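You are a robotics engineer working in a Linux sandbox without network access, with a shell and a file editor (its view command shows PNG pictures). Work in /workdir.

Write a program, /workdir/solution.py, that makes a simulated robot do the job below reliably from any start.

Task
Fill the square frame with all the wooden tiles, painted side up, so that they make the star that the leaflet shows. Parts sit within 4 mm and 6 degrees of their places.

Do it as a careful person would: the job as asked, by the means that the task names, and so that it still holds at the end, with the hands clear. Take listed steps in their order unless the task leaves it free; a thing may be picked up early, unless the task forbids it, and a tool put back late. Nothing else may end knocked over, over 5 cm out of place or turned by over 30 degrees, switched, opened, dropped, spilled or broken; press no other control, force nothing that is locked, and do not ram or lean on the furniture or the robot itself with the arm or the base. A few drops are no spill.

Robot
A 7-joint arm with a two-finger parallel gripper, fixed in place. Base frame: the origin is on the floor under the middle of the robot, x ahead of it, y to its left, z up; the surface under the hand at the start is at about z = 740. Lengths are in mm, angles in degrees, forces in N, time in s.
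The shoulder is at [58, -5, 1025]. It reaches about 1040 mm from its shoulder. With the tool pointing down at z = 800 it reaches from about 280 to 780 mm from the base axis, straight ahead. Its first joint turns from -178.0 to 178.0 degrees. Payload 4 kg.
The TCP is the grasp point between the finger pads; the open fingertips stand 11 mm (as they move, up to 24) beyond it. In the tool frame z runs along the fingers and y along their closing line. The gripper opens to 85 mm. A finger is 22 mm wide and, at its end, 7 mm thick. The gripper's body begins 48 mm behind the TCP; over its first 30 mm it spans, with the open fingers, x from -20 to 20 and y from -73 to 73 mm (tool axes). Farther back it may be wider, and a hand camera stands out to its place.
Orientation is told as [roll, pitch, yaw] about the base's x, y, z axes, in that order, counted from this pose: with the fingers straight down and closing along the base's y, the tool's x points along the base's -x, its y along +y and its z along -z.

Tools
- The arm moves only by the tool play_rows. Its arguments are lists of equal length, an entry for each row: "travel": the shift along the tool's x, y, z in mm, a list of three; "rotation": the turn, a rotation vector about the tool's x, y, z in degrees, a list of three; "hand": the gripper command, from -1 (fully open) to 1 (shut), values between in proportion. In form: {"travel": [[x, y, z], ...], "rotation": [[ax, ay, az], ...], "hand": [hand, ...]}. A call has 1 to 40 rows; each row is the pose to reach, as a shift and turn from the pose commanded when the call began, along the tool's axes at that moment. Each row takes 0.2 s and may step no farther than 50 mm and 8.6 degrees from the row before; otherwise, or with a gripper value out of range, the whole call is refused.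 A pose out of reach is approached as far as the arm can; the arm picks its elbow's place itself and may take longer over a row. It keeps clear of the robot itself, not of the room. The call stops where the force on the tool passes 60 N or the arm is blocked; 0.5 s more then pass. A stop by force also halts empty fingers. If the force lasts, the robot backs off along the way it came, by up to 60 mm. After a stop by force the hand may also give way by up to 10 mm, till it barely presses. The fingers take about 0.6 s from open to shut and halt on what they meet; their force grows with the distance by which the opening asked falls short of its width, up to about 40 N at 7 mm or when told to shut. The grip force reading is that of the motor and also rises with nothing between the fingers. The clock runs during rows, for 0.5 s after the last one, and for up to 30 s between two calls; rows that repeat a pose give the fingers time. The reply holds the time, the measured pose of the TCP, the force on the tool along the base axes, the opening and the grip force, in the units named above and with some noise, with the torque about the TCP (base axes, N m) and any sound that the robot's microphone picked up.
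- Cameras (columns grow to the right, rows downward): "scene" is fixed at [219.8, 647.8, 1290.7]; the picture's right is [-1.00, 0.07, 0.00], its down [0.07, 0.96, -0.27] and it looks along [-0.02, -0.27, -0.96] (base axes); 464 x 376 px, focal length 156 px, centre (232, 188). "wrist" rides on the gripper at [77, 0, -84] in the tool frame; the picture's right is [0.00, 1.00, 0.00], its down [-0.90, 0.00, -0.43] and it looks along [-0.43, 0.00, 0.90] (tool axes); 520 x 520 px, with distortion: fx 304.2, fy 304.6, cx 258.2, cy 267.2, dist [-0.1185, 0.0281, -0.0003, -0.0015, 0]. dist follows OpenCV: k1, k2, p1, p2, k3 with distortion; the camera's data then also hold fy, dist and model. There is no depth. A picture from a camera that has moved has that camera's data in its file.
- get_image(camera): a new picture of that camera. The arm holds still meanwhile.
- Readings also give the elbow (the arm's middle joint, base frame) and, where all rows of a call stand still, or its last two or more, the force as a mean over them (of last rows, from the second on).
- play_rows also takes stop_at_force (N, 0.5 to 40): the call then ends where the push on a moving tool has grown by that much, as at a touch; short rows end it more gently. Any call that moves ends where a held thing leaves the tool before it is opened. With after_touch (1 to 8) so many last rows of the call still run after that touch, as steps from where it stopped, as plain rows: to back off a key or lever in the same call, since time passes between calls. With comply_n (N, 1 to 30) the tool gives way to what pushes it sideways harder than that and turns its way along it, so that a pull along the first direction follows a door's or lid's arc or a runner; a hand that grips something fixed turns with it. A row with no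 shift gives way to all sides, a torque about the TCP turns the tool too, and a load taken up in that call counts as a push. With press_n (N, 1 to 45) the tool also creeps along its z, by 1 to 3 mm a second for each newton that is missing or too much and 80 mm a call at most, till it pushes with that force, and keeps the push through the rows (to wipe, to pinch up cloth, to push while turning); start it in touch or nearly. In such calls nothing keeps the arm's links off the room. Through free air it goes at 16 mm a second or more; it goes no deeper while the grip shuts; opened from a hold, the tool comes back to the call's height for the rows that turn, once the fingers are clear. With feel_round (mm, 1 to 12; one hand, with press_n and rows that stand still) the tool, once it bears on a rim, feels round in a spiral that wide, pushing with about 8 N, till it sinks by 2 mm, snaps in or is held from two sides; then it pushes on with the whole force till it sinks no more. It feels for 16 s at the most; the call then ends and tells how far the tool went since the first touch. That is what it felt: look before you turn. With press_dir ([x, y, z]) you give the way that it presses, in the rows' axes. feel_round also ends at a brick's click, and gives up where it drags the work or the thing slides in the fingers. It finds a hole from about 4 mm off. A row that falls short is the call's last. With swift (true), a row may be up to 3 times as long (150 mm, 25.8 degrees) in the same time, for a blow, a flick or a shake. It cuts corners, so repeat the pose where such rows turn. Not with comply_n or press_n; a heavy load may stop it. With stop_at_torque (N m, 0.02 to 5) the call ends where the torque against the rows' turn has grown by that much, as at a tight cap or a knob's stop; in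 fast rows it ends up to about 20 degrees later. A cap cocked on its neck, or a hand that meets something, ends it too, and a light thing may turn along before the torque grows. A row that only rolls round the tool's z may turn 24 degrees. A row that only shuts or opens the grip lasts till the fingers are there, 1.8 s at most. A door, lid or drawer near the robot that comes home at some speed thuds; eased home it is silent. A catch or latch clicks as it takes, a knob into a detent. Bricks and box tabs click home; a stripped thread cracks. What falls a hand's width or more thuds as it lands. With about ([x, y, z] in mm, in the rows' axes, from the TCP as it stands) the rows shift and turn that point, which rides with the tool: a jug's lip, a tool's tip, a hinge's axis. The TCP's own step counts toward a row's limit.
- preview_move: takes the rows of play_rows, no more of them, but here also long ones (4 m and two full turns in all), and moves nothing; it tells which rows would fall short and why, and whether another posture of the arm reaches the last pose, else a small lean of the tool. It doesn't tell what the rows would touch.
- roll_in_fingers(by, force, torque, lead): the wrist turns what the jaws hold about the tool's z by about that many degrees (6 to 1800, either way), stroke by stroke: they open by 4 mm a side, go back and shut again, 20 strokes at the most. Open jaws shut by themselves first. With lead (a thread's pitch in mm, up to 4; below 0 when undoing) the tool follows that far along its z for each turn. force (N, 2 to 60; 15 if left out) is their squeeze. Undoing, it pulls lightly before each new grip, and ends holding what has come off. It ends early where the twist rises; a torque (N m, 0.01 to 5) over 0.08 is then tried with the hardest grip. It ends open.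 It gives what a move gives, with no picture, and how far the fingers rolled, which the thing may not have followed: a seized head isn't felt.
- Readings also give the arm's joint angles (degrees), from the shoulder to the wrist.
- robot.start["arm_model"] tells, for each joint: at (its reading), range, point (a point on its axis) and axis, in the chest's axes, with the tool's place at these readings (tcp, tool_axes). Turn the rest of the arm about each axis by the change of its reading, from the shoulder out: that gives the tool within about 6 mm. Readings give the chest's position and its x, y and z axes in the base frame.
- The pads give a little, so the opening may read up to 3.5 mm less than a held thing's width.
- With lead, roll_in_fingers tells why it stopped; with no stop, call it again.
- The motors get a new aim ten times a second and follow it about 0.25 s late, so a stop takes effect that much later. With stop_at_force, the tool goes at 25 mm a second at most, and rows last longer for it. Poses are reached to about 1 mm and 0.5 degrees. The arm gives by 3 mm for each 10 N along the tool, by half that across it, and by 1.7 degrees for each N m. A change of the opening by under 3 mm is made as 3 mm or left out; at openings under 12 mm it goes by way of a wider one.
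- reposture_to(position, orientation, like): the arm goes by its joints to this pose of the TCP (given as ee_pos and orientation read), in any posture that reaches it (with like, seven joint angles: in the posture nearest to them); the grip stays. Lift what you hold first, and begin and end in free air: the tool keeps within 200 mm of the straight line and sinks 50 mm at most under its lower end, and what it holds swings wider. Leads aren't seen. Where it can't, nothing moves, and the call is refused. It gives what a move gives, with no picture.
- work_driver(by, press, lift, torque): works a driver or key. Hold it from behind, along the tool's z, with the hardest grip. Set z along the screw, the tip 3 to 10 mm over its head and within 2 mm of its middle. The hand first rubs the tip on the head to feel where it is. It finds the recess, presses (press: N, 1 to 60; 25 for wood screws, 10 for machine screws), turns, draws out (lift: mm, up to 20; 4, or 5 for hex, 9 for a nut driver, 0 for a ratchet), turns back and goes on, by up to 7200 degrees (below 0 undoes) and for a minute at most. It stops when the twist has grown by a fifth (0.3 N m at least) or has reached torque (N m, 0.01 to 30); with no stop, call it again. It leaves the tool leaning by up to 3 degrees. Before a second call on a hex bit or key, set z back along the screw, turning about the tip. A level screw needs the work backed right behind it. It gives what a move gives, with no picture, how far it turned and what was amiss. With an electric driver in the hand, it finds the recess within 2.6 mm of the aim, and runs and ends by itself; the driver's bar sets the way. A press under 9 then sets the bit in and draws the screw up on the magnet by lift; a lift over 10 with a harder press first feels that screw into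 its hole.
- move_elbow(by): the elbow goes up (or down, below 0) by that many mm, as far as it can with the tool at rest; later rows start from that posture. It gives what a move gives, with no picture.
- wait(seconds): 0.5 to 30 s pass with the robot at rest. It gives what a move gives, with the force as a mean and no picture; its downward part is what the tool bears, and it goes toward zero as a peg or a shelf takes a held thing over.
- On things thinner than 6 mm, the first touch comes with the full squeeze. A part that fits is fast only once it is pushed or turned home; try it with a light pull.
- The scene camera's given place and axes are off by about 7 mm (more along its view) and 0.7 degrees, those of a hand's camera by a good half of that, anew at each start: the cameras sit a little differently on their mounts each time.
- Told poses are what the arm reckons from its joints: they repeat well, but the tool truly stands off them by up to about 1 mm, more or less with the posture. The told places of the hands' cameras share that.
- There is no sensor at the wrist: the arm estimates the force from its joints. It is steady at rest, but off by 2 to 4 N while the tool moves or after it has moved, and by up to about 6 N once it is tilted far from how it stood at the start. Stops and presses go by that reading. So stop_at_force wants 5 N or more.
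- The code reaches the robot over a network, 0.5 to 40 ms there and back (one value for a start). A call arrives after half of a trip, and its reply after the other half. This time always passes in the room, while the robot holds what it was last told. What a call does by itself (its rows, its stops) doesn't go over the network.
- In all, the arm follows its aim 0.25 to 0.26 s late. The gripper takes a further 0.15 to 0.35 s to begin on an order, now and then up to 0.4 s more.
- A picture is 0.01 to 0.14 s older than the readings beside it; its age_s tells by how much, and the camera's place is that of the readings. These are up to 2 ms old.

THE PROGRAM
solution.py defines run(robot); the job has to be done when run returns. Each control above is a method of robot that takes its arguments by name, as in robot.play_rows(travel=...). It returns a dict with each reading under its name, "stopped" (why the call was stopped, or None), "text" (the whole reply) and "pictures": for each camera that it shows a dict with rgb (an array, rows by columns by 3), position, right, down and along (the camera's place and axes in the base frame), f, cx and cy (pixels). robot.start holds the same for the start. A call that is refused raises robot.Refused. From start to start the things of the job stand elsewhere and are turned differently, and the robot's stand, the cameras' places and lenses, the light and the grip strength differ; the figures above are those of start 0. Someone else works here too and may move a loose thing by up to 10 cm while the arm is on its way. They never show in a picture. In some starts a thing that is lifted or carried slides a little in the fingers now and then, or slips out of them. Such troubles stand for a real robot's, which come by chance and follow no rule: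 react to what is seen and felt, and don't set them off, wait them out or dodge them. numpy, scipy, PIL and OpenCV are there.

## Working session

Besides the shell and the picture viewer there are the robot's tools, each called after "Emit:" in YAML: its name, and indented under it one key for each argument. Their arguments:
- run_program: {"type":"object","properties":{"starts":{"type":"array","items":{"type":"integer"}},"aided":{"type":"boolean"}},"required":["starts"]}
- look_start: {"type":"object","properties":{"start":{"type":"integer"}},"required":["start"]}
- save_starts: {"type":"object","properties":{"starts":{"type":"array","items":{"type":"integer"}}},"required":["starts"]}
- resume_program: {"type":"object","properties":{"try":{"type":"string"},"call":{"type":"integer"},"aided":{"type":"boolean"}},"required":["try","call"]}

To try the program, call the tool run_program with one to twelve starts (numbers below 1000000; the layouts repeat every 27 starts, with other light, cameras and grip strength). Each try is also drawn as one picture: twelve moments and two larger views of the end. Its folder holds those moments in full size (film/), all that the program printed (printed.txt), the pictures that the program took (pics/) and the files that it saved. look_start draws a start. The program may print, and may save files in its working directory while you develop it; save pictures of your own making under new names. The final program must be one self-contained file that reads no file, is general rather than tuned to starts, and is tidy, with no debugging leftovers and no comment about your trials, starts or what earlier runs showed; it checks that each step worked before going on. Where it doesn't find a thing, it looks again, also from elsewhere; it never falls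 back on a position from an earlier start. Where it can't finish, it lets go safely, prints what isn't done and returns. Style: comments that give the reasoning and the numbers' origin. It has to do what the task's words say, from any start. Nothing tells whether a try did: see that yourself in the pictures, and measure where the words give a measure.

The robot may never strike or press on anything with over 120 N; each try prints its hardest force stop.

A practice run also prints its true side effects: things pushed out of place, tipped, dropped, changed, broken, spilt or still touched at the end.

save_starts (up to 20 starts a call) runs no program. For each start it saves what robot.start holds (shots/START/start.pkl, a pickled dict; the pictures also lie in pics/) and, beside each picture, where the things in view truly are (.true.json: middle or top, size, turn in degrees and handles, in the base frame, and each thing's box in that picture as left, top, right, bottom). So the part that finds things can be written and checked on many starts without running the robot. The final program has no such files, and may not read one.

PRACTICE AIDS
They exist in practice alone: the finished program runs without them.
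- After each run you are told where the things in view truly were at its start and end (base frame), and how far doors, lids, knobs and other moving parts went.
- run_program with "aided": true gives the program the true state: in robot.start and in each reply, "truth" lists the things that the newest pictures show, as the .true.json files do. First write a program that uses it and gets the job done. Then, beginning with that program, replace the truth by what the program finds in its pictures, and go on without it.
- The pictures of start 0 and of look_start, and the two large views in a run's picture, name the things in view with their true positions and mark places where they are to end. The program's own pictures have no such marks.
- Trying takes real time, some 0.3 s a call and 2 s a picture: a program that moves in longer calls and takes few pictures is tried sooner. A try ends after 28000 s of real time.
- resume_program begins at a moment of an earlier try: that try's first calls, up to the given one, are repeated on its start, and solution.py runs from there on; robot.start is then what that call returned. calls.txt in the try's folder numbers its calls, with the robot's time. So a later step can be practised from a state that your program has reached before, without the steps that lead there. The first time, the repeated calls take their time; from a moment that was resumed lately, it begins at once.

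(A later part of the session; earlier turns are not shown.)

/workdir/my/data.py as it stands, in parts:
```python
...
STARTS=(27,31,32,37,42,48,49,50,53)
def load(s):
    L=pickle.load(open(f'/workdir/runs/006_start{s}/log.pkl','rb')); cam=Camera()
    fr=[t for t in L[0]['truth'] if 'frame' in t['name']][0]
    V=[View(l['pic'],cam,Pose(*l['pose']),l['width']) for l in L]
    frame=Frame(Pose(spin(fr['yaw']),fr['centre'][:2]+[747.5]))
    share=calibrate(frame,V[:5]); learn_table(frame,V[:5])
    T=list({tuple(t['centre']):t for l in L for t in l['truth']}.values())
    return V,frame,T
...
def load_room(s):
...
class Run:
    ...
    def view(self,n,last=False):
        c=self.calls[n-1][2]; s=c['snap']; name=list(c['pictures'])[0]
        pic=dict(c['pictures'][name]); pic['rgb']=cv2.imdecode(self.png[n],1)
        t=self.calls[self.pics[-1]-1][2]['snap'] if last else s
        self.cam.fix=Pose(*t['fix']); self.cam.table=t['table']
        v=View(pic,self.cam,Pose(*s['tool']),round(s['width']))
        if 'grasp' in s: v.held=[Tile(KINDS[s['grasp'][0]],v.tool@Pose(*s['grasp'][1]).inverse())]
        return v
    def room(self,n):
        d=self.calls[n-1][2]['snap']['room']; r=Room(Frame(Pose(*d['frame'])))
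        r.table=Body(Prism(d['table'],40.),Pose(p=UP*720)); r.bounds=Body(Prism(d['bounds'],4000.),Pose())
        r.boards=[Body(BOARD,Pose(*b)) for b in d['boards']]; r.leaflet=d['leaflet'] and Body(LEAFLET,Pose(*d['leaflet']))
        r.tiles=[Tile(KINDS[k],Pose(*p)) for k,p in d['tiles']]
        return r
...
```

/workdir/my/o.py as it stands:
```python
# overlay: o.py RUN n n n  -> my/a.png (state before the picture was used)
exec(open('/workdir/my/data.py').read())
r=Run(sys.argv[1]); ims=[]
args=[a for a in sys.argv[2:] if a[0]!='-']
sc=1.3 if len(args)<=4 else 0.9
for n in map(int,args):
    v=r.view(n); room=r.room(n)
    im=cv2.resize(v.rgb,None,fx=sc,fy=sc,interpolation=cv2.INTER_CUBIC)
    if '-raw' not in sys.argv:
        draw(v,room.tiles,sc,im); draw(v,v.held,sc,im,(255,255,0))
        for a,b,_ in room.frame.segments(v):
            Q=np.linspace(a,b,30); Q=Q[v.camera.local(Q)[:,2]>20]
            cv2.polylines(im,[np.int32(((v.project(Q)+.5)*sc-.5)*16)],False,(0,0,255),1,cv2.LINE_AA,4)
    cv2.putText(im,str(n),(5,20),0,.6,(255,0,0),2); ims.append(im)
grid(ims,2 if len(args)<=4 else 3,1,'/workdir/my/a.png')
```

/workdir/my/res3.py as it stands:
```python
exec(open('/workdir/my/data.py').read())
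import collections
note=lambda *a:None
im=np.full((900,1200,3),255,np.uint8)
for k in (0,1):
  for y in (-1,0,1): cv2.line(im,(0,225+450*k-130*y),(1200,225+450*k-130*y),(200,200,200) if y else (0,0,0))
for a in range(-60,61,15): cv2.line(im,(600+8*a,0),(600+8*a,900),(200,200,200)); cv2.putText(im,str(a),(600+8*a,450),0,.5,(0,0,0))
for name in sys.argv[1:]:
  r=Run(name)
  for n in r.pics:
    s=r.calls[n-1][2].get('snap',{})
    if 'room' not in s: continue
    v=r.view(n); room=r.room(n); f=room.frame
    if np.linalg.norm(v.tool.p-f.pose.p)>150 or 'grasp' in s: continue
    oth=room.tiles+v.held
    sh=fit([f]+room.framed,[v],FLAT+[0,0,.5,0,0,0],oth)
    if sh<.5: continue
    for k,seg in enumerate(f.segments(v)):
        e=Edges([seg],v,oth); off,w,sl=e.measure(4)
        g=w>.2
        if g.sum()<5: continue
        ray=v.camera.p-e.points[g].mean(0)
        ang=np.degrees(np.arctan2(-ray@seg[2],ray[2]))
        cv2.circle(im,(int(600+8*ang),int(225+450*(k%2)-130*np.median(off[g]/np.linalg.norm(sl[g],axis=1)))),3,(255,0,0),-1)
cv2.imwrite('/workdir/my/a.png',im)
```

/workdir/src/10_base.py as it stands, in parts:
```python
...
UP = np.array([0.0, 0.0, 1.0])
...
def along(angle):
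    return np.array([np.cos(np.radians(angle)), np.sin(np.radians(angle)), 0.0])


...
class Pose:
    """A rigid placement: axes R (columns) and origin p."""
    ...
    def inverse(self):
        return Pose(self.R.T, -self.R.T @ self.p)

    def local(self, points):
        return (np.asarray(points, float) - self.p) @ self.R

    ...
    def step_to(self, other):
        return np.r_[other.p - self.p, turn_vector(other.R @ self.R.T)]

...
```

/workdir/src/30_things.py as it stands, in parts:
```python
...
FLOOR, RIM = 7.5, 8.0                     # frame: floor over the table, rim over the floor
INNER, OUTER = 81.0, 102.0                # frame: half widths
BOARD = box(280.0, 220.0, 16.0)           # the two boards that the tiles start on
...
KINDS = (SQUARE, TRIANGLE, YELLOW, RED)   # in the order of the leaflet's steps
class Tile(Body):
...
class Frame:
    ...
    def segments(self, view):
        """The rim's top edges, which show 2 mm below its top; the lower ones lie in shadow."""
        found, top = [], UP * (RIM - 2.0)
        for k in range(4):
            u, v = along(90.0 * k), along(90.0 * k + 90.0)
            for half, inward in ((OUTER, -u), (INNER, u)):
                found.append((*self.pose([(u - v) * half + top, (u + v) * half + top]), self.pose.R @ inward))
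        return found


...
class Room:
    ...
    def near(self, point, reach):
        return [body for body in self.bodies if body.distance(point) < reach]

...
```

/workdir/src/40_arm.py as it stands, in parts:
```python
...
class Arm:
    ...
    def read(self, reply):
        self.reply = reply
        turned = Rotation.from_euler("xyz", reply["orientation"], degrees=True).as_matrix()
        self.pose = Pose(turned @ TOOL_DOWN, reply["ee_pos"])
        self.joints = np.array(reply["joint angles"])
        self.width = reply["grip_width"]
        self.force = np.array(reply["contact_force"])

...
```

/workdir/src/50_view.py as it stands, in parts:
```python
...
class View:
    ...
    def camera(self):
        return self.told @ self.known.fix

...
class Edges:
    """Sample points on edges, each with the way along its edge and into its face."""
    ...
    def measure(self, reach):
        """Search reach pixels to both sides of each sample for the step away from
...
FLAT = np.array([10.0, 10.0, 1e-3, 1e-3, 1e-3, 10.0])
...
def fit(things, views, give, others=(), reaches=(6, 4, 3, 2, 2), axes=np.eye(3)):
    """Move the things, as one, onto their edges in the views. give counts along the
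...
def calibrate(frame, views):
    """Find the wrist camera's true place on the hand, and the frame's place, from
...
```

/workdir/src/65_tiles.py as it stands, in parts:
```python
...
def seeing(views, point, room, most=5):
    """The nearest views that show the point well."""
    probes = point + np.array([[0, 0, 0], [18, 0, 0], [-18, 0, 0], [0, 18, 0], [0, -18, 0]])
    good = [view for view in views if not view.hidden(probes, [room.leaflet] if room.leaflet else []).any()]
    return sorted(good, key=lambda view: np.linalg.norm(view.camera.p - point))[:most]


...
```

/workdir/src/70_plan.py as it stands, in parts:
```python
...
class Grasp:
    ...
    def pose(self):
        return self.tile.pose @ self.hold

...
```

View /workdir/my/a.png

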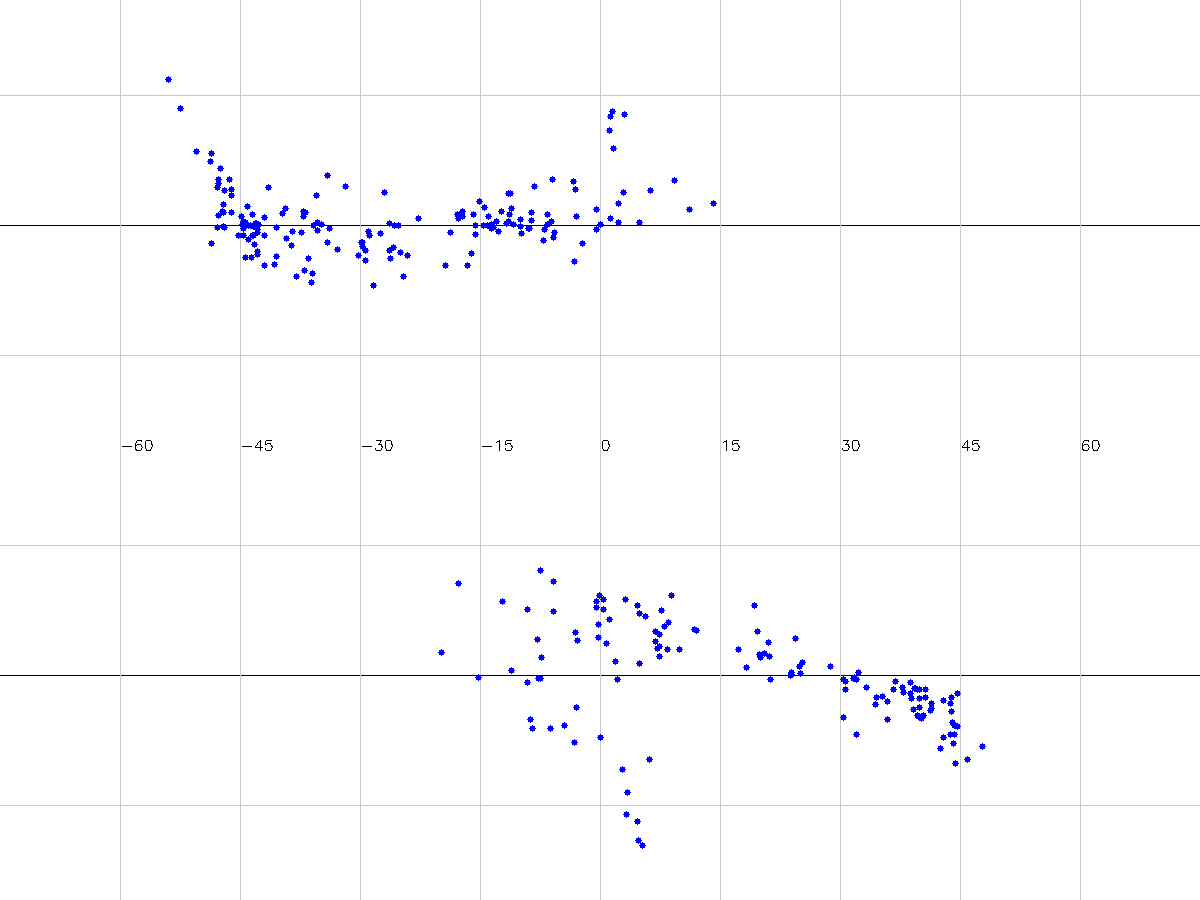

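```bash
cd /workdir && python3 - <<'E'
s=open('src/30_things.py').read()
s=s.replace("INNER, OUTER = 81.0, 102.0 ","INNER, OUTER = 80.5, 102.0 ")
s=s.replace('''        """The rim's top edges, which show 2 mm below its top; the lower ones lie in shadow."""
        found, top = [], UP * (RIM - 2.0)
        for k in range(4):
            u, v = along(90.0 * k), along(90.0 * k + 90.0)
            for half, inward in ((OUTER, -u), (INNER, u)):
                found.append((*self.pose([(u - v) * half + top, (u + v) * half + top]), self.pose.R @ inward))
        return found
''','''        """The rim's upper edges; the lower ones lie in shadow. Being chamfered, they show
        a little below its top, unless the outer chamfer is itself out of sight."""
        found, eye = [], self.pose.local(view.camera.p)
        for k in range(4):
            u, v = along(90.0 * k), along(90.0 * k + 90.0)
            outer = (OUTER, RIM - 2.0) if eye @ (u + UP) > OUTER + RIM else (OUTER - 2.5, RIM + 0.5)
            for (half, z), inward in ((outer, -u), ((INNER, RIM - 1.1), u)):
                found.append((*self.pose([(u + s * v) * half + z * UP for s in (-1, 1)]), self.pose.R @ inward))
        return found
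''')
open('src/30_things.py','w').write(s)
s=open('my/data.py').read()
s=s.replace("""        self.cam.fix=Pose(*t['fix']); self.cam.table=t['table']
""","""        self.cam.fix=getattr(self,'fix',None) or Pose(*t['fix']); self.cam.table=t['table']
""")
s+="""    def recal(self):
        n=[n for n in self.pics if 'room' in self.calls[n-1][2].get('snap',{})][0]
        f=self.room(n).frame; V=[self.view(k) for k in self.pics[2:6]]; old=self.view(n).known.fix
        sh=calibrate(f,V); self.fix=self.cam.fix; print('recal',sh,old.step_to(self.fix),f.pose.p)
"""
open('my/data.py','w').write(s)
E
sed -i 's/  r=Run(name)/  r=Run(name); r.recal()/' my/res3.py; python3 my/res3.py 009
```

```text
recal 0.9965083798882681 [-0.35  0.51  0.2   0.08  0.06  0.12] [457.63 497.08 747.5 ]
```

View /workdir/my/a.png

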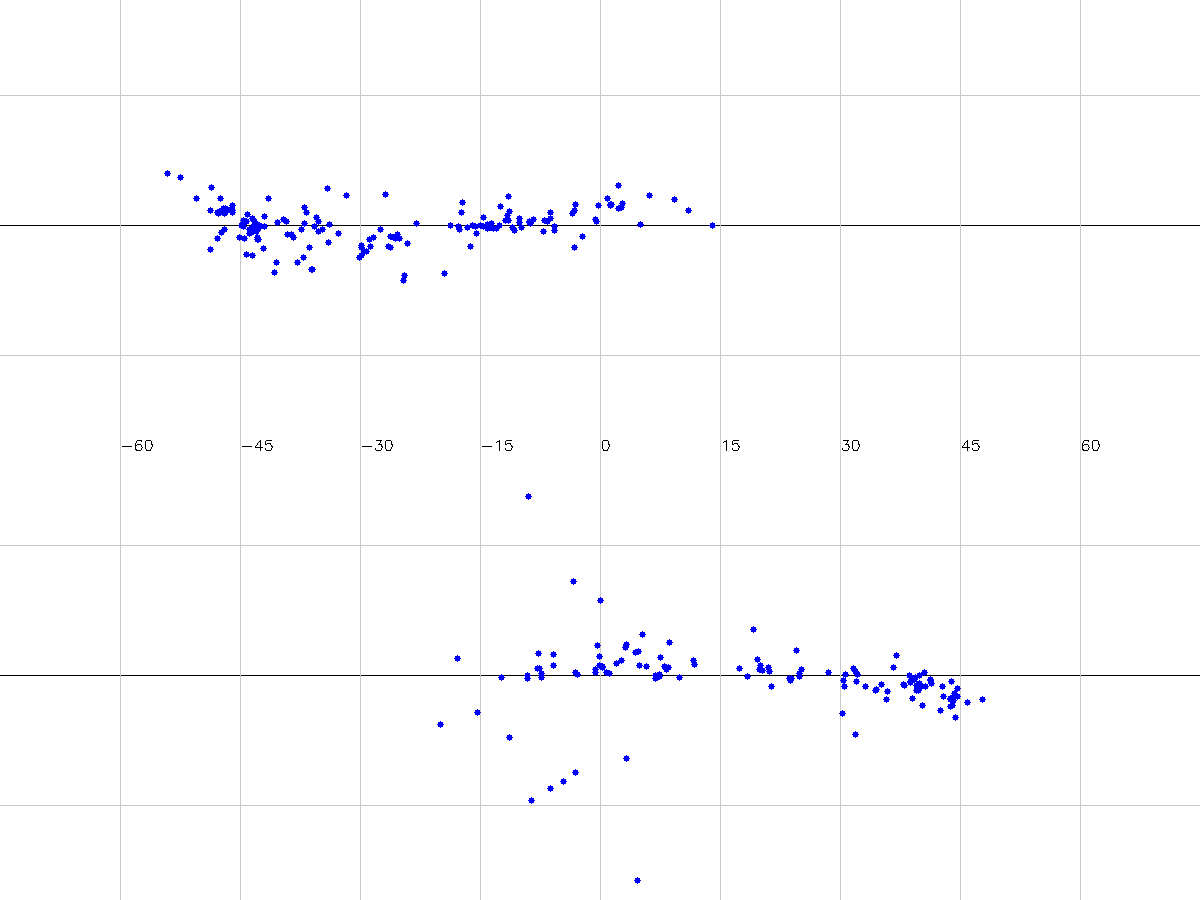

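```bash
cd /workdir && sed -i 's/(INNER, RIM - 1.1)/(INNER, RIM - 0.9)/' src/30_things.py && cat > my/res4.py <<'E'
exec(open('/workdir/my/data.py').read())
r=Run(sys.argv[1]); r.recal()
for n in r.pics:
    s=r.calls[n-1][2].get('snap',{})
    if 'room' not in s: continue
    v=r.view(n); room=r.room(n)
    for t in room.tiles:
        d=np.linalg.norm(t.pose.p-v.tool.p)
        if d>100 or t.tilt>0.5 or not seeing([v],t.pose.p,room) or v.held or np.linalg.norm((t.pose.p-v.tool.p)[:2])>20: continue
        oth=[b for b in room.near(t.pose.p,80) if b is not t]+v.held
        sh=fit([t],[v],FLAT,oth); out=[]
        for seg in t.segments(v):
            e=Edges([seg],v,oth); off,w,sl=e.measure(2)
            if not len(w): continue
            z=[t.pose.local(q)[2]>0 for q in seg[:2]]; g=w>.1
            out.append('%s %.1f(%d/%d)'%('BvT'[sum(z)],np.median(off[g]) if g.any() else 9,g.sum(),len(w)))
        print(n,t.kind.name[:3],'%.2f'%sh,' '.join(out))
E
python3 my/res4.py 009
```

```text
recal 0.9965034965034965 [-0.4   0.62  0.12  0.1   0.07  0.13] [457.63 497.08 747.5 ]
33 gre 0.88 T 0.3(18/18) T 0.3(18/18) T 0.4(18/18) T 0.9(18/18) v 0.5(6/6) B 0.1(18/18) v 0.3(6/6)
63 gre 0.84 T 1.0(18/18) T 0.4(18/18) T 0.2(18/18) T 0.4(18/18) v 0.4(6/6) B 0.0(18/18) v 0.5(6/6)
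76 gre 0.73 T 0.9(18/18) T 0.1(18/18) T -0.0(18/18) T 1.3(18/18) v 1.1(3/3) B -0.1(18/18) v 0.1(6/6)
78 gre 0.84 T 0.1(18/18) T 0.4(18/18) T 0.5(18/18) T 0.5(18/18) v 0.4(6/6) B 0.0(18/18) v 0.5(6/6)
126 gre 0.81 T 0.3(18/18) T 1.2(18/18) T 0.4(18/18) T 0.2(18/18) v 0.3(6/6) B 0.1(18/18) v 0.4(6/6)
139 gre 0.66 T 0.1(18/18) T 0.6(18/18) T 1.4(18/18) T 0.4(18/18) v -0.1(6/6) B 0.2(18/18) v 1.8(3/3)
147 gre 0.89 T 0.4(18/18) T 1.0(18/18) T 0.4(18/18) T 0.2(18/18) v 0.3(6/6) B 0.0(18/18) v 0.3(6/6)
160 gre 0.87 T 0.2(18/18) T 0.2(18/18) T 0.5(18/18) T 0.5(18/18) v 0.1(4/4) v 1.7(3/3)
190 gre 0.95 T 0.3(18/18) T 0.1(18/18) T 0.4(18/18) T 0.8(18/18) v 0.4(6/6) B -0.0(18/18) v 0.3(6/6)
203 gre 0.77 T 0.1(18/18) T -0.0(18/18) T 1.1(18/18) T 0.9(18/18) v 1.6(6/6) B -0.1(18/18) v 0.0(6/6)
205 whi 0.94 T 0.1(18/18) T 0.2(26/26) T 0.1(18/18) v 0.2(6/6) B -0.1(18/18) v 0.2(6/6)
235 whi 0.95 T 0.3(18/18) T 0.3(26/26) T 0.2(18/18) v 0.1(6/6) B -0.0(18/18) v 0.2(6/6)
265 whi 0.95 T 0.3(18/18) T 0.3(26/26) T 0.2(18/18) v 0.3(6/6) B -0.0(18/18) v 0.1(6/6)
295 gre 0.85 T 0.1(18/18) T 0.1(18/18) T 1.0(18/18) T 0.6(18/18) v 1.9(3/3) B -0.2(18/18) v 0.0(6/6)
308 gre 0.76 T 0.1(18/18) T -0.0(18/18) T 1.4(18/18) T 0.4(18/18) v 1.2(6/6) B -0.1(18/18) v -0.1(6/6)
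310 whi 0.95 T 0.4(18/18) T 0.3(26/26) T 0.1(18/18) v 0.2(6/6) B 0.0(18/18) v 0.1(6/6)
323 whi 0.93 T 0.1(18/18) T 0.1(26/26) T 0.1(17/17) B -0.1(16/16) v 0.0(6/6)
325 whi 0.95 T 0.0(18/18) T 0.0(26/26) T 0.1(18/18) v -0.6(3/3) B -0.2(16/16) v -0.0(6/6)
338 whi 0.91 T 0.1(18/18) T 0.1(26/26) T 0.1(18/18) v 2.6(3/3) B -0.1(18/18) v 0.1(6/6)
340 whi 0.95 T 0.4(18/18) T 0.1(26/26) T 0.2(18/18) v 0.3(6/6) B -0.0(18/18) v -0.2(6/6)
370 whi 0.95 T 0.5(18/18) T 0.3(26/26) T 0.2(18/18) v 0.3(6/6) B -0.1(18/18) v 0.3(6/6)
383 whi 0.81 T 0.4(18/18) T 0.3(26/26) T 0.2(18/18) v 1.8(4/4) B -0.2(10/18) v 0.2(6/6)
391 whi 0.94 T 0.2(18/18) T 0.2(26/26) T 0.2(18/18) v 0.2(6/6) B -0.0(18/18) v -0.0(6/6)
405 whi 0.92 T 0.3(18/18) T 0.3(26/26) T 0.2(18/18) v -0.5(3/3) B -0.1(16/17) v -0.1(6/6)
434 whi 0.94 T 0.3(18/18) T 0.2(26/26) T 0.2(18/18) v -0.1(6/6) B -0.4(18/18) v -0.0(6/6)
472 whi 0.95 T 0.3(18/18) T 0.2(26/26) T 0.5(18/18) v 0.2(6/6) B -0.1(18/18) v 0.1(6/6)
485 whi 0.87 T 0.2(18/18) T 0.2(26/26) T 0.2(18/18) v -0.2(6/6) B -0.2(11/17)
493 yel 0.95 T 0.1(18/18) T 0.1(18/18) T 0.2(18/18) T 0.6(18/18) v 0.0(8/8) B -0.1(18/18) v 0.0(8/8)
506 yel 0.92 T 0.6(18/18) T 0.5(18/18) T 0.4(18/18) T 0.4(18/18) v -1.2(3/3) v -0.1(3/3)
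508 yel 0.95 T 0.6(18/18) T 0.2(18/18) T 0.3(18/18) T 0.2(18/18) v -0.0(8/8) B -0.1(18/18) v -0.0(8/8)
522 yel 0.95 T 0.2(18/18) T 0.1(18/18) T 0.4(18/18) T 0.4(18/18) v 0.1(8/8) B -0.2(18/18) v -0.0(8/8)
535 yel 0.94 T 0.2(18/18) T 0.2(18/18) T 0.3(18/18) T 0.6(18/18) v 0.3(8/8) B -0.1(18/18) v 0.2(8/8)
560 yel 0.95 T 0.2(18/18) T 0.2(18/18) T 0.4(18/18) T 0.2(18/18) v 0.0(8/8) B -0.1(18/18) v 0.2(8/8)
573 yel 0.70 T 0.1(18/18) T 0.1(18/18) T 0.5(18/18) T 2.3(16/18) v -0.5(1/1) v -0.8(3/3)
```

```bash
cd /workdir && cat > my/res5.py <<'E'
exec(open('/workdir/my/data.py').read())
note=lambda *a:None
for s in STARTS:
    V,room,T=load_room(s)
    room.tiles=[Tile(KINDS[n],Pose(Rr,p)) for n,Rr,p in pickle.load(open(f'/tmp/tiles{s}.pkl','rb'))]
    dz=[];dz1=[]
    for t in room.tiles:
        if t.tilt>.1: continue
        near=seeing(V[1:],t.pose.p,room,8)
        if len(near)<3: continue
        oth=[b for b in room.near(t.pose.p,80) if b is not t]
        z=t.pose.p[2]; sh=fit([t],near,FLAT+[0,0,10,0,0,0],oth); dz.append(t.pose.p[2]-z)
        if np.linalg.norm(t.pose.p-room.frame.pose.p)<200:
            fit([t],near[:1],FLAT+[0,0,10,0,0,0],oth); dz1.append(t.pose.p[2]-z)
    print(s,V[0].known.fix.p,'%.2f'%np.median(dz),np.array(dz).round(1),np.array(dz1).round(1))
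E
python3 my/res5.py
```

```text
27 [ 1.22 -3.73  5.21] 0.40 [ 2.1  1.8  0.1 -1.1 -0.6 -0.3  0.6  1.4  0.1  0.8  0.4  0.3  1.7] [-0.4 -0.   0.4]
31 [2.38 0.4  1.37] 0.05 [ 1.  -0.9 -0.4 -0.7 -0.2  0.8  3.7  0.   0.8 -0.3 -0.7  0.5  0.6] [1.6 3.1]
32 [-1.59  7.41 -4.54] -0.35 [-0.5  0.2 -0.6 -0.3 -0.5 -0.1 -0.7 -0.7 -0.4 -0.   0.1 -0.3 -0.3  0.  -0.9] []
37 [-0.15  4.64  3.84] 0.23 [ 0.3  0.5  0.1  0.9  0.9  0.2  0.2  0.2  0.2  0.4 -0.3 -0.2] [-6.1  1.4  1.5]
42 [ 0.79 -2.09 -9.34] -0.05 [-0.8 -0.6  1.3 -0.2 -0.  -0.4  0.3  0.4 -0.   0.4 -0.1 -0.4  0.2] [ 1.5  0.7 -0.4]
48 [-0.96 -4.    0.13] -0.21 [-0.3 -0.2  0.3  0.7  0.8 -0.6 -0.2  0.1 -0.3 -0.2 -1.1  0.1 -0.9] [2.7 1.6]
49 [-3.92  0.66 -1.25] 0.20 [ 0.2  0.4  0.2  0.3  0.4 -0.2  0.  -0.1 -0.1  0.3] [-0.6 -0.  -0.7]
50 [-3.05 -1.88 -0.91] 0.05 [ 0.3 -1.3 -1.1 -0.4  0.8 -0.1  0.2  0.3 -0.9  0.3] [2.7]
53 [ 0.38 -4.09 -2.64] -0.06 [ 0.3 -0.2 -0.1 -0.1  0.3 -0.2 -0.2  0.  -0.2 -0.1  0.1  0.2 -0.4  0.8  0.3] [-0.4  0.1  0.2]
```

```bash
cd /workdir && sed -n '/^\[45 /,/^\[63 /p' runs/009_start1/log.txt | cut -c1-150; sed -n '/^\[422 /,$p' runs/009_start1/log.txt | cut -c1-150
```

```text
[45 88]   touched False [-0.1  0.2  1. ]
[55 105] frame share 0.90 [-0.15 -0.1   0.3  -0.    0.   -0.01]
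[55 105] tile? green square [454. 497. 762.] 3 share 0.92 area 1683 [457.1 497.6 755.8] 0
[61 115] frame share 0.88 [ 0.01  0.06  0.02 -0.    0.   -0.  ]
[63 119] take green square [457.7 498.3 755.8] share 0.71 [ 0.6  0.7  0.  -0.  -0.   0. ]
[422 728]   touched False [ 0.3 -0.4  0. ]
[432 744] tile? white triangle [713.  54. 762.] 3 share 0.80 area 1005 [717.9  48.1 748. ] 0
[434 747] take white triangle [719.   48.1 748. ] share 0.75 [ 1.1 -0.   0.   0.  -0.   0.1]
[437 753] width 32.8 32.526911934581186 32.8
[441 760] held 0.59 0.77 [-0.99 -0.46  0.01  0.    0.    0.05] [-2.05 -0.31  1.96 -0.01 -4.66 -0.64]
[441 760] frame share 0.66 [-0.4   0.44  0.05 -0.    0.   -0.03]
[443 766] lay white triangle least 2.1 lift 0.4 err [ 0.04 -0.13  0.5   0.08  0.02 -0.02] [ 1.74 -0.93  6.7   0.5  -0.13  0.  ] False high 7.1 [-0.4 -
[446 769] held 0.55 0.67 [-0.6  -0.25 -0.    0.    0.   -0.67] [-0.23 -0.27  0.3  -0.19  5.5   0.16]
[446 769] frame share 0.72 [-0.13  0.14 -0.07 -0.    0.    0.05]
[448 775] lay white triangle least 2.1 lift 0.4 err [-0.07  0.33 -0.42  0.23 -0.11 -0.15] [ 1.53 -0.87  7.08  0.23  0.17 -0.05] False high 7.5 [-0.4  
[451 778] held 0.52 0.62 [-0.3  -0.26 -0.    0.    0.   -0.4 ] [ 0.24 -0.22 -0.01 -0.03  5.18  0.52]
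[451 778] frame share 0.60 [ 0.19 -0.11  0.1  -0.    0.    0.04]
[453 784] lay white triangle least 2.1 lift 0.4 err [-0.28  0.42  0.31 -0.18 -0.07 -0.01] [ 1.52 -1.38  8.51  0.17 -0.14  0.07] False high 8.9 [-0.6  
[456 787] held 0.64 0.61 [-0.15 -0.02 -0.   -0.    0.    0.01] [ 0.01  0.02 -0.22 -0.    0.35  0.05]
[456 787] frame share 0.53 [ 0.25  0.44  0.12 -0.    0.   -0.42]
[456 787] TROUBLE: the frame is not where it was
[458 789] held 0.65 0.61 [ 0.19  0.08  0.01 -0.    0.    0.11] [-0.45  0.04  0.8   0.    0.46  0.09]
[458 789] set down [610. 383. 791.] fall 0 cost 0.0 [0.1  0.01 0.99]
[461 795]   touched False [-0.6  0.4  0.3]
[463 798] trouble: no clear way to [613. 386. 876.]
[470 812] tile? white triangle [601. 389. 762.] 3 share 0.97 area 1060 [603.6 386.5 764. ] 0
[472 817] take white triangle [604.6 387.  764. ] share 0.94 [ 1.   0.4  0.  -0.   0.   0. ]
[475 823] width 32.8 32.526911934581186 32.2
[479 828] held 0.67 0.77 [-0.87 -0.39  0.01  0.    0.    0.  ] [-1.11 -0.33  0.63  0.01 -3.23  0.09]
[479 828] frame share 0.86 [-0.06  0.01  0.13 -0.    0.   -0.03]
[481 835] lay white triangle least 2.1 lift 0.4 err [ 0.39 -0.01  0.3   0.05  0.24  0.09] [ 0.19 -0.11  0.8   0.05  0.24  0.09] True high 1.2 [-0.4 -0
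[485 839] frame share 0.87 [-0.34 -0.01 -0.09  0.   -0.   -0.1 ]
[485 839]   laid white share 0.90 [ 0.85  0.42 -0.    0.   -0.    0.49]
[485 839]   next green share 0.78 [ 0.21  0.84  1.43  1.29 -1.39 -0.03]
[485 839] TROUBLE: a green square does not lie as it should
[491 850] frame share 0.85 [-0.44 -0.16 -0.22 -0.   -0.    0.08]
[493 856] take yellow diamond [461.2 282.4 766.5] share 0.86 [ 1.2 -0.6  0.  -0.   0.  -0.1]
[496 862] width 32.8 32.526911934581186 32.7
[500 868] held 0.67 0.57 [-0.12 -0.17  0.    0.   -0.   -0.11] [  4.72  -0.23  -4.3   -0.15 -26.07  -1.33]
[500 868] frame share 0.82 [0.11 1.13 0.04 0.   0.   0.12]
[502 873] lay yellow diamond least 2.1 lift 2.0 err [ 0.22 -0.13 -0.08 -0.    0.   -0.12] [ 0.42 -0.73 -0.08 -0.   -0.1  -0.12] True high 1.9 [1.  0. 
[506 878] frame share 0.93 [-0.09 -0.34  0.39 -0.    0.   -0.08]
[506 878]   laid yello share 0.93 [ 0.18  0.45 -0.    0.   -0.    0.39]
[506 878]   next green share 0.71 [ 0.58  0.34  0.    0.   -0.    0.18]
[506 878]   next white share 0.90 [-0.06  0.14 -0.    0.   -0.   -0.28]
[506 878]   next white share 0.78 [ 0.   -0.69 -0.    0.   -0.    0.  ]
[508 882] take yellow diamond [160.2 581.3 766.5] share 0.95 [ 1.1  0.6  0.   0.   0.  -0.1]
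[511 888] width 0.0 32.526911934581186 17.6
[512 889] TROUBLE: the grip on the yellow diamond is 50 mm wide
[520 903] tile? yellow diamond [ 94. 656. 762.] 3 share 0.88 area 1694 [ 93.7 651.6 766.5] 0
[522 908] take yellow diamond [688.3 200.8 766.5] share 0.94 [-1.1  0.5  0.  -0.  -0.  -0.2]
[525 914] width 32.8 32.526911934581186 32.6
[529 920] held 0.70 0.82 [-0.92 -0.19  0.02  0.    0.   -0.77] [-1.73 -0.22  0.73 -0.01  1.92 -0.07]
[529 920] frame share 0.87 [ 0.78  0.38 -0.15 -0.    0.   -0.13]
[531 927] lay yellow diamond least 1.8 lift 1.2 err [ 0.18 -0.22 -0.46  0.12 -0.11 -0.15] [ 0.28  0.08  0.24  0.12 -0.11 -0.15] True high 1.4 [-0.7  0
[535 931] frame share 0.97 [-0.22 -0.2  -0.09 -0.    0.    0.1 ]
[535 931]   laid yello share 0.94 [ 0.1   1.61 -0.    0.   -0.   -0.7 ]
[535 931]   next green share 0.89 [-0.26  0.18 -0.    0.   -0.   -0.25]
[535 931]   next white share 0.00 [ 0.49 -0.52 -0.    0.   -0.    0.29]
[535 931] TROUBLE: a white triangle does not lie as it should
[541 943] frame share 0.79 [-0.23 -0.46 -0.24 -0.    0.   -0.03]
[544 951] take yellow diamond [177.6 753.6 766.5] share 0.95 [-1.3  1.6  0.  -0.  -0.  -0.1]
[547 957] width 32.8 32.526911934581186 32.9
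[551 962] held 0.92 0.92 [-0.12  0.42 -0.01  0.   -0.    0.36] [ 0.05  0.56 -0.47 -0.   -1.08  0.12]
[551 962] frame share 0.82 [-0.27 -0.14  0.24 -0.    0.    0.17]
[553 969] lay yellow diamond least 1.6 lift 2.0 err [ 0.21  0.49  0.15 -0.21  0.1  -0.17] [-0.29 -0.01  0.05  0.17  0.1  -0.1 ] True high 2.1 [0.1 0.4
[557 974] frame share 0.96 [ 0.15 -0.25 -0.15 -0.   -0.   -0.07]
[557 974]   laid yello share 0.94 [ 0.01  0.14 -0.    0.   -0.    0.11]
[557 974]   next green share 0.92 [ 0.2   0.08 -0.    0.   -0.    0.21]
[557 974]   next white share 0.90 [-0.12 -0.17 -0.    0.   -0.    0.71]
[557 974]   next white share 0.84 [ 0.45  0.32  0.    0.   -0.   -0.2 ]
[557 974]   next yello share 0.85 [-0.3  -0.2   0.    0.   -0.   -0.21]
[557 974]   next yello share 0.94 [ 0.03 -0.36 -0.    0.   -0.   -0.19]
[560 981] take yellow diamond [ 94.5 650.7 766.5] share 0.94 [ 0.7 -0.9  0.  -0.   0.  -0.2]
[563 988] width 32.8 32.526911934581186 32.3
[567 994] held 0.73 0.85 [-0.27 -0.01  0.01 -0.   -0.    0.53] [-0.63  0.15  1.39 -0.04 -3.36  0.84]
[567 994] frame share 0.90 [ 0.76  0.86  0.23 -0.    0.   -0.07]
[569 1001] lay yellow diamond least 1.5 lift 0.8 err [ 0.45 -0.06 -0.4  -0.06  0.04  0.04] [-0.95 -0.56 -0.2  -0.2   0.18  0.04] True high 0.6 [-2.7 -
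[573 1005] frame share 0.90 [-0.27 -0.09  0.31 -0.    0.    0.17]
[573 1005]   laid yello share 0.93 [-0.    0.8   1.98 -1.2   2.01 -0.03]
[573 1005] TROUBLE: a yellow diamond does not lie as it should
```

```bash
cd /workdir && python3 - <<'E'
exec(open('/workdir/my/data.py').read())
r=Run('009')
for i in (458,459,461,462,463,464): c=r.calls[i-1]; print(i,c[0],c[2].get('ee_pos'),c[2].get('orientation'),c[2].get('joint angles'),c[2].get('grip_width'))
print(r.start['arm_model']['range'])
E
python3 my/o.py 009 535 441 446 573
```

```text
458 get_image None None None None
459 play_rows [609.6, 383.3, 821.7] [-0.1, -6.3, -134.5] [36.2, 68.9, 4.2, 29.6, -2.8, 87.8, 11.3] 32.8
461 play_rows [609.2, 383.7, 791.3] [-0.1, -6.3, -134.5] [36.2, 70.4, 4.1, 31.8, -2.8, 84.1, 11.3] 32.8
462 play_rows [609.3, 383.7, 791.5] [-0.1, -6.3, -134.5] [36.2, 70.4, 4.1, 31.8, -2.8, 84.1, 11.3] 39.6
463 play_rows [613.2, 386.5, 835.1] [-0.1, -6.4, -134.5] [36.0, 69.9, 4.1, 24.9, -2.7, 91.5, 11.1] 39.6
464 play_rows [612.9, 387.2, 836.6] [-0.1, -6.4, -134.5] [36.1, 69.9, 4.1, 24.6, -2.8, 91.8, 11.1] 85.2
[[-175.0, 175.0], [-126.0, 126.0], [-175.0, 175.0], [2.0, 145.0], [-175.0, 175.0], [-117.0, 117.0], [-175.0, 175.0]]
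```

View /workdir/my/a.png

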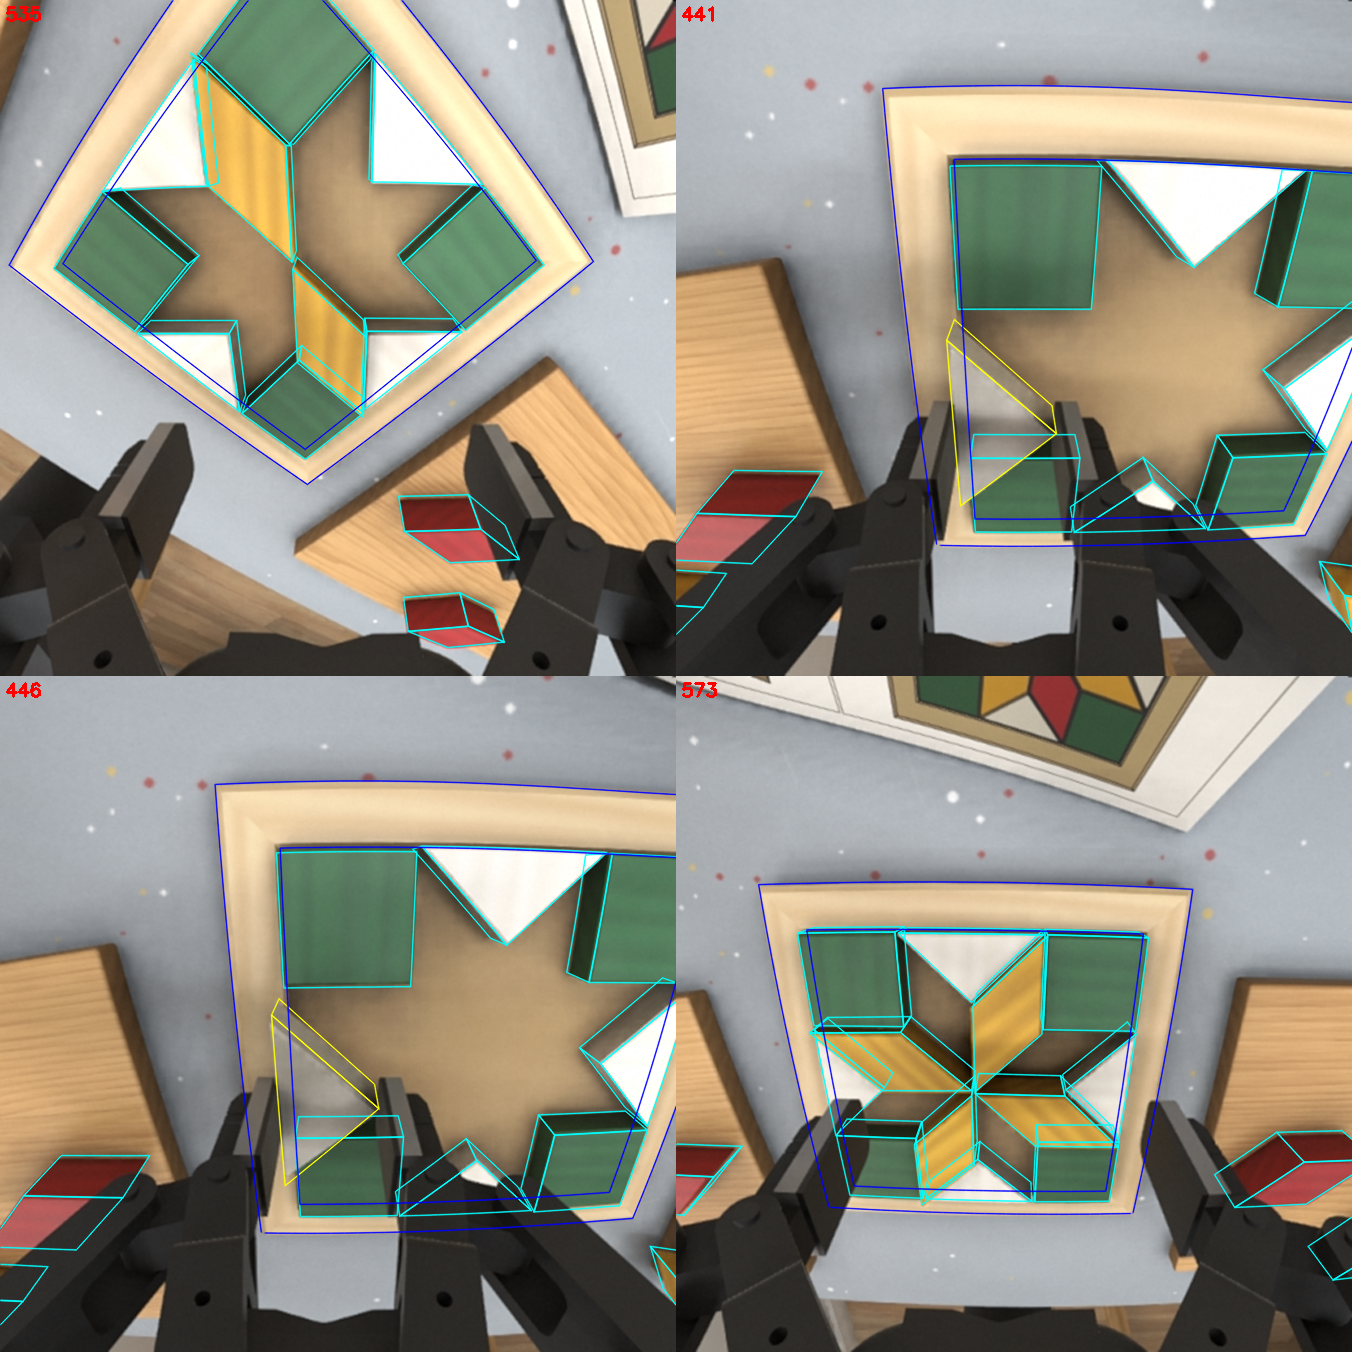

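```bash
cd /workdir && grep "^\[44[38] \|^\[453 " runs/009_start1/log.txt | cut -c100-; python3 - <<'E'
exec(open('/workdir/my/data.py').read())
r=Run('009')
for i in (440,442,443,444,447,448,453): c=r.calls[i-1]; print(i,c[0],len(c[1]['travel']),np.array(c[1]['travel'])[[0,-1]].round(1).tolist(),c[2].get('ee_pos'),c[2].get('orientation'),c[2]['stopped'],c[2]['contact_force'],c[2]['wrist_torque'],c[2]['t'])
print(np.array(r.calls[442][1]['travel']).round(1))
print(r.calls[442][2]['text'])
room=r.room(441); print(room.frame.pose.p,room.frame.pose.yaw)
for t in room.framed: print(t.kind.name,(room.frame.pose.inverse()@t.pose).p,(room.frame.pose.inverse()@t.pose).yaw)
E
```

```text
.93  6.7   0.5  -0.13  0.  ] False high 7.1 [-0.4 -0.2  0.3]
.87  7.08  0.23  0.17 -0.05] False high 7.5 [-0.4  0.2 -0.7]
.38  8.51  0.17 -0.14  0.07] False high 8.9 [-0.6  0.   0.9]
440 play_rows 20 [[0.0, 0.0, -22.0], [105.9, -575.9, 6.3]] [413.4, 541.2, 807.9] [-0.2, 0.2, -135.1] None [0.1, -0.2, 0.2] [-0.01, -0.22, 0.1] 759.9
442 play_rows 5 [[-0.7, -1.3, 0.0], [-1.3, -2.7, 5.8]] [410.3, 541.9, 801.7] [-0.1, 4.7, -135.7] None [0.0, 0.0, 1.0] [-0.21, 0.01, 0.11] 761.8
443 play_rows 19 [[0.0, 0.0, 0.0], [-0.8, 2.3, 18.1]] [414.1, 539.9, 789.8] [-0.3, 5.1, -135.7] stopped in row 17: the force on the tool changed by as much as was asked; the commanded pose now lies on the row's line, as far along as the tool got [-0.4, -0.2, 0.3] [-0.14, 0.1, 0.18] 765.6
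444 play_rows 5 [[0.4, -0.0, -4.1], [1.5, -0.1, -16.3]] [414.1, 540.3, 806.2] [-0.3, 5.1, -135.7] None [-0.3, 0.2, -0.8] [-0.15, -0.05, 0.12] 767.1
447 play_rows 7 [[0.9, -1.0, 0.1], [0.9, -2.1, 10.4]] [412.3, 544.2, 800.9] [-0.3, -0.6, -135.6] None [-0.5, 0.3, -0.2] [-0.13, -0.07, -0.02] 771.1
448 play_rows 19 [[0.0, 0.0, 0.0], [0.9, 2.4, 18.1]] [416.0, 541.8, 790.3] [-0.5, -0.8, -135.5] stopped in row 15: the force on the tool changed by as much as was asked; the commanded pose now lies on the row's line, as far along as the tool got [-0.4, 0.2, -0.7] [-0.3, -0.06, 0.15] 774.7
453 play_rows 19 [[0.0, 0.0, 0.0], [2.5, 2.4, 17.9]] [417.9, 542.6, 791.5] [-0.3, -5.8, -134.8] stopped in row 14: the force on the tool changed by as much as was asked; the commanded pose now lies on the row's line, as far along as the tool got [-0.6, 0.0, 0.9] [-0.25, 0.02, 0.01] 783.9
[[ 0.   0.   0. ]
 [-0.1  0.   1.6]
 [-0.3  0.   3.2]
 [-0.4  0.   4.8]
 [-0.5  0.   6.4]
 [-0.6  0.   8. ]
 [-0.4  1.3  8. ]
 [-0.2  2.7  8. ]
 [ 0.   4.   8. ]
 [-0.1  4.   9.5]
 [-0.2  4.  10.9]
 [-0.3  4.  12.3]
 [-0.4  4.  13.8]
 [-0.6  4.  15.2]
 [-0.7  4.  16.7]
 [-0.8  4.  18.1]
 [-0.8  3.2 18.1]
 [-0.8  2.3 18.1]
 [-0.8  2.3 18.1]]
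t: 765.6
ee_pos: [414.1, 539.9, 789.8]
orientation: [-0.3, 5.1, -135.7]
contact_force: [-0.4, -0.2, 0.3]
wrist_torque: [-0.14, 0.1, 0.18]
grip_width: 32.8
grasp_force: 32.5
joint angles: [59.8, 56.0, 6.0, 65.1, -5.2, 54.2, -9.4]
elbow: [239.9, 299.0, 1259.0]
joints allow a turn about the tool's z of: [190.0, -220.0]
chest position: [-0.0, 0.1, 1024.7]
chest axes: [[1.0, 0.0, 0.0], [0.0, 1.0, 0.0], [0.0, 0.0, 1.0]]
stopped in row 17: the force on the tool changed by as much as was asked; the commanded pose now lies on the row's line, as far along as the tool got
[458.45 495.93 747.53] 44.99886807859058
green square [-58.   -57.53   8.  ] 0.12137366807108063
green square [-56.33  56.47   8.  ] -90.0418078224564
green square [55.51 57.56  8.  ] -89.8854819071502
green square [ 57.22 -57.19   8.  ] -179.99973062193712
white triangle [69.5   0.47  8.  ] -179.9619166538843
white triangle [ -0.26 -69.07   8.  ] 89.74610467380118
white triangle [-68.98  -0.37   8.  ] -0.24614728400430896
```

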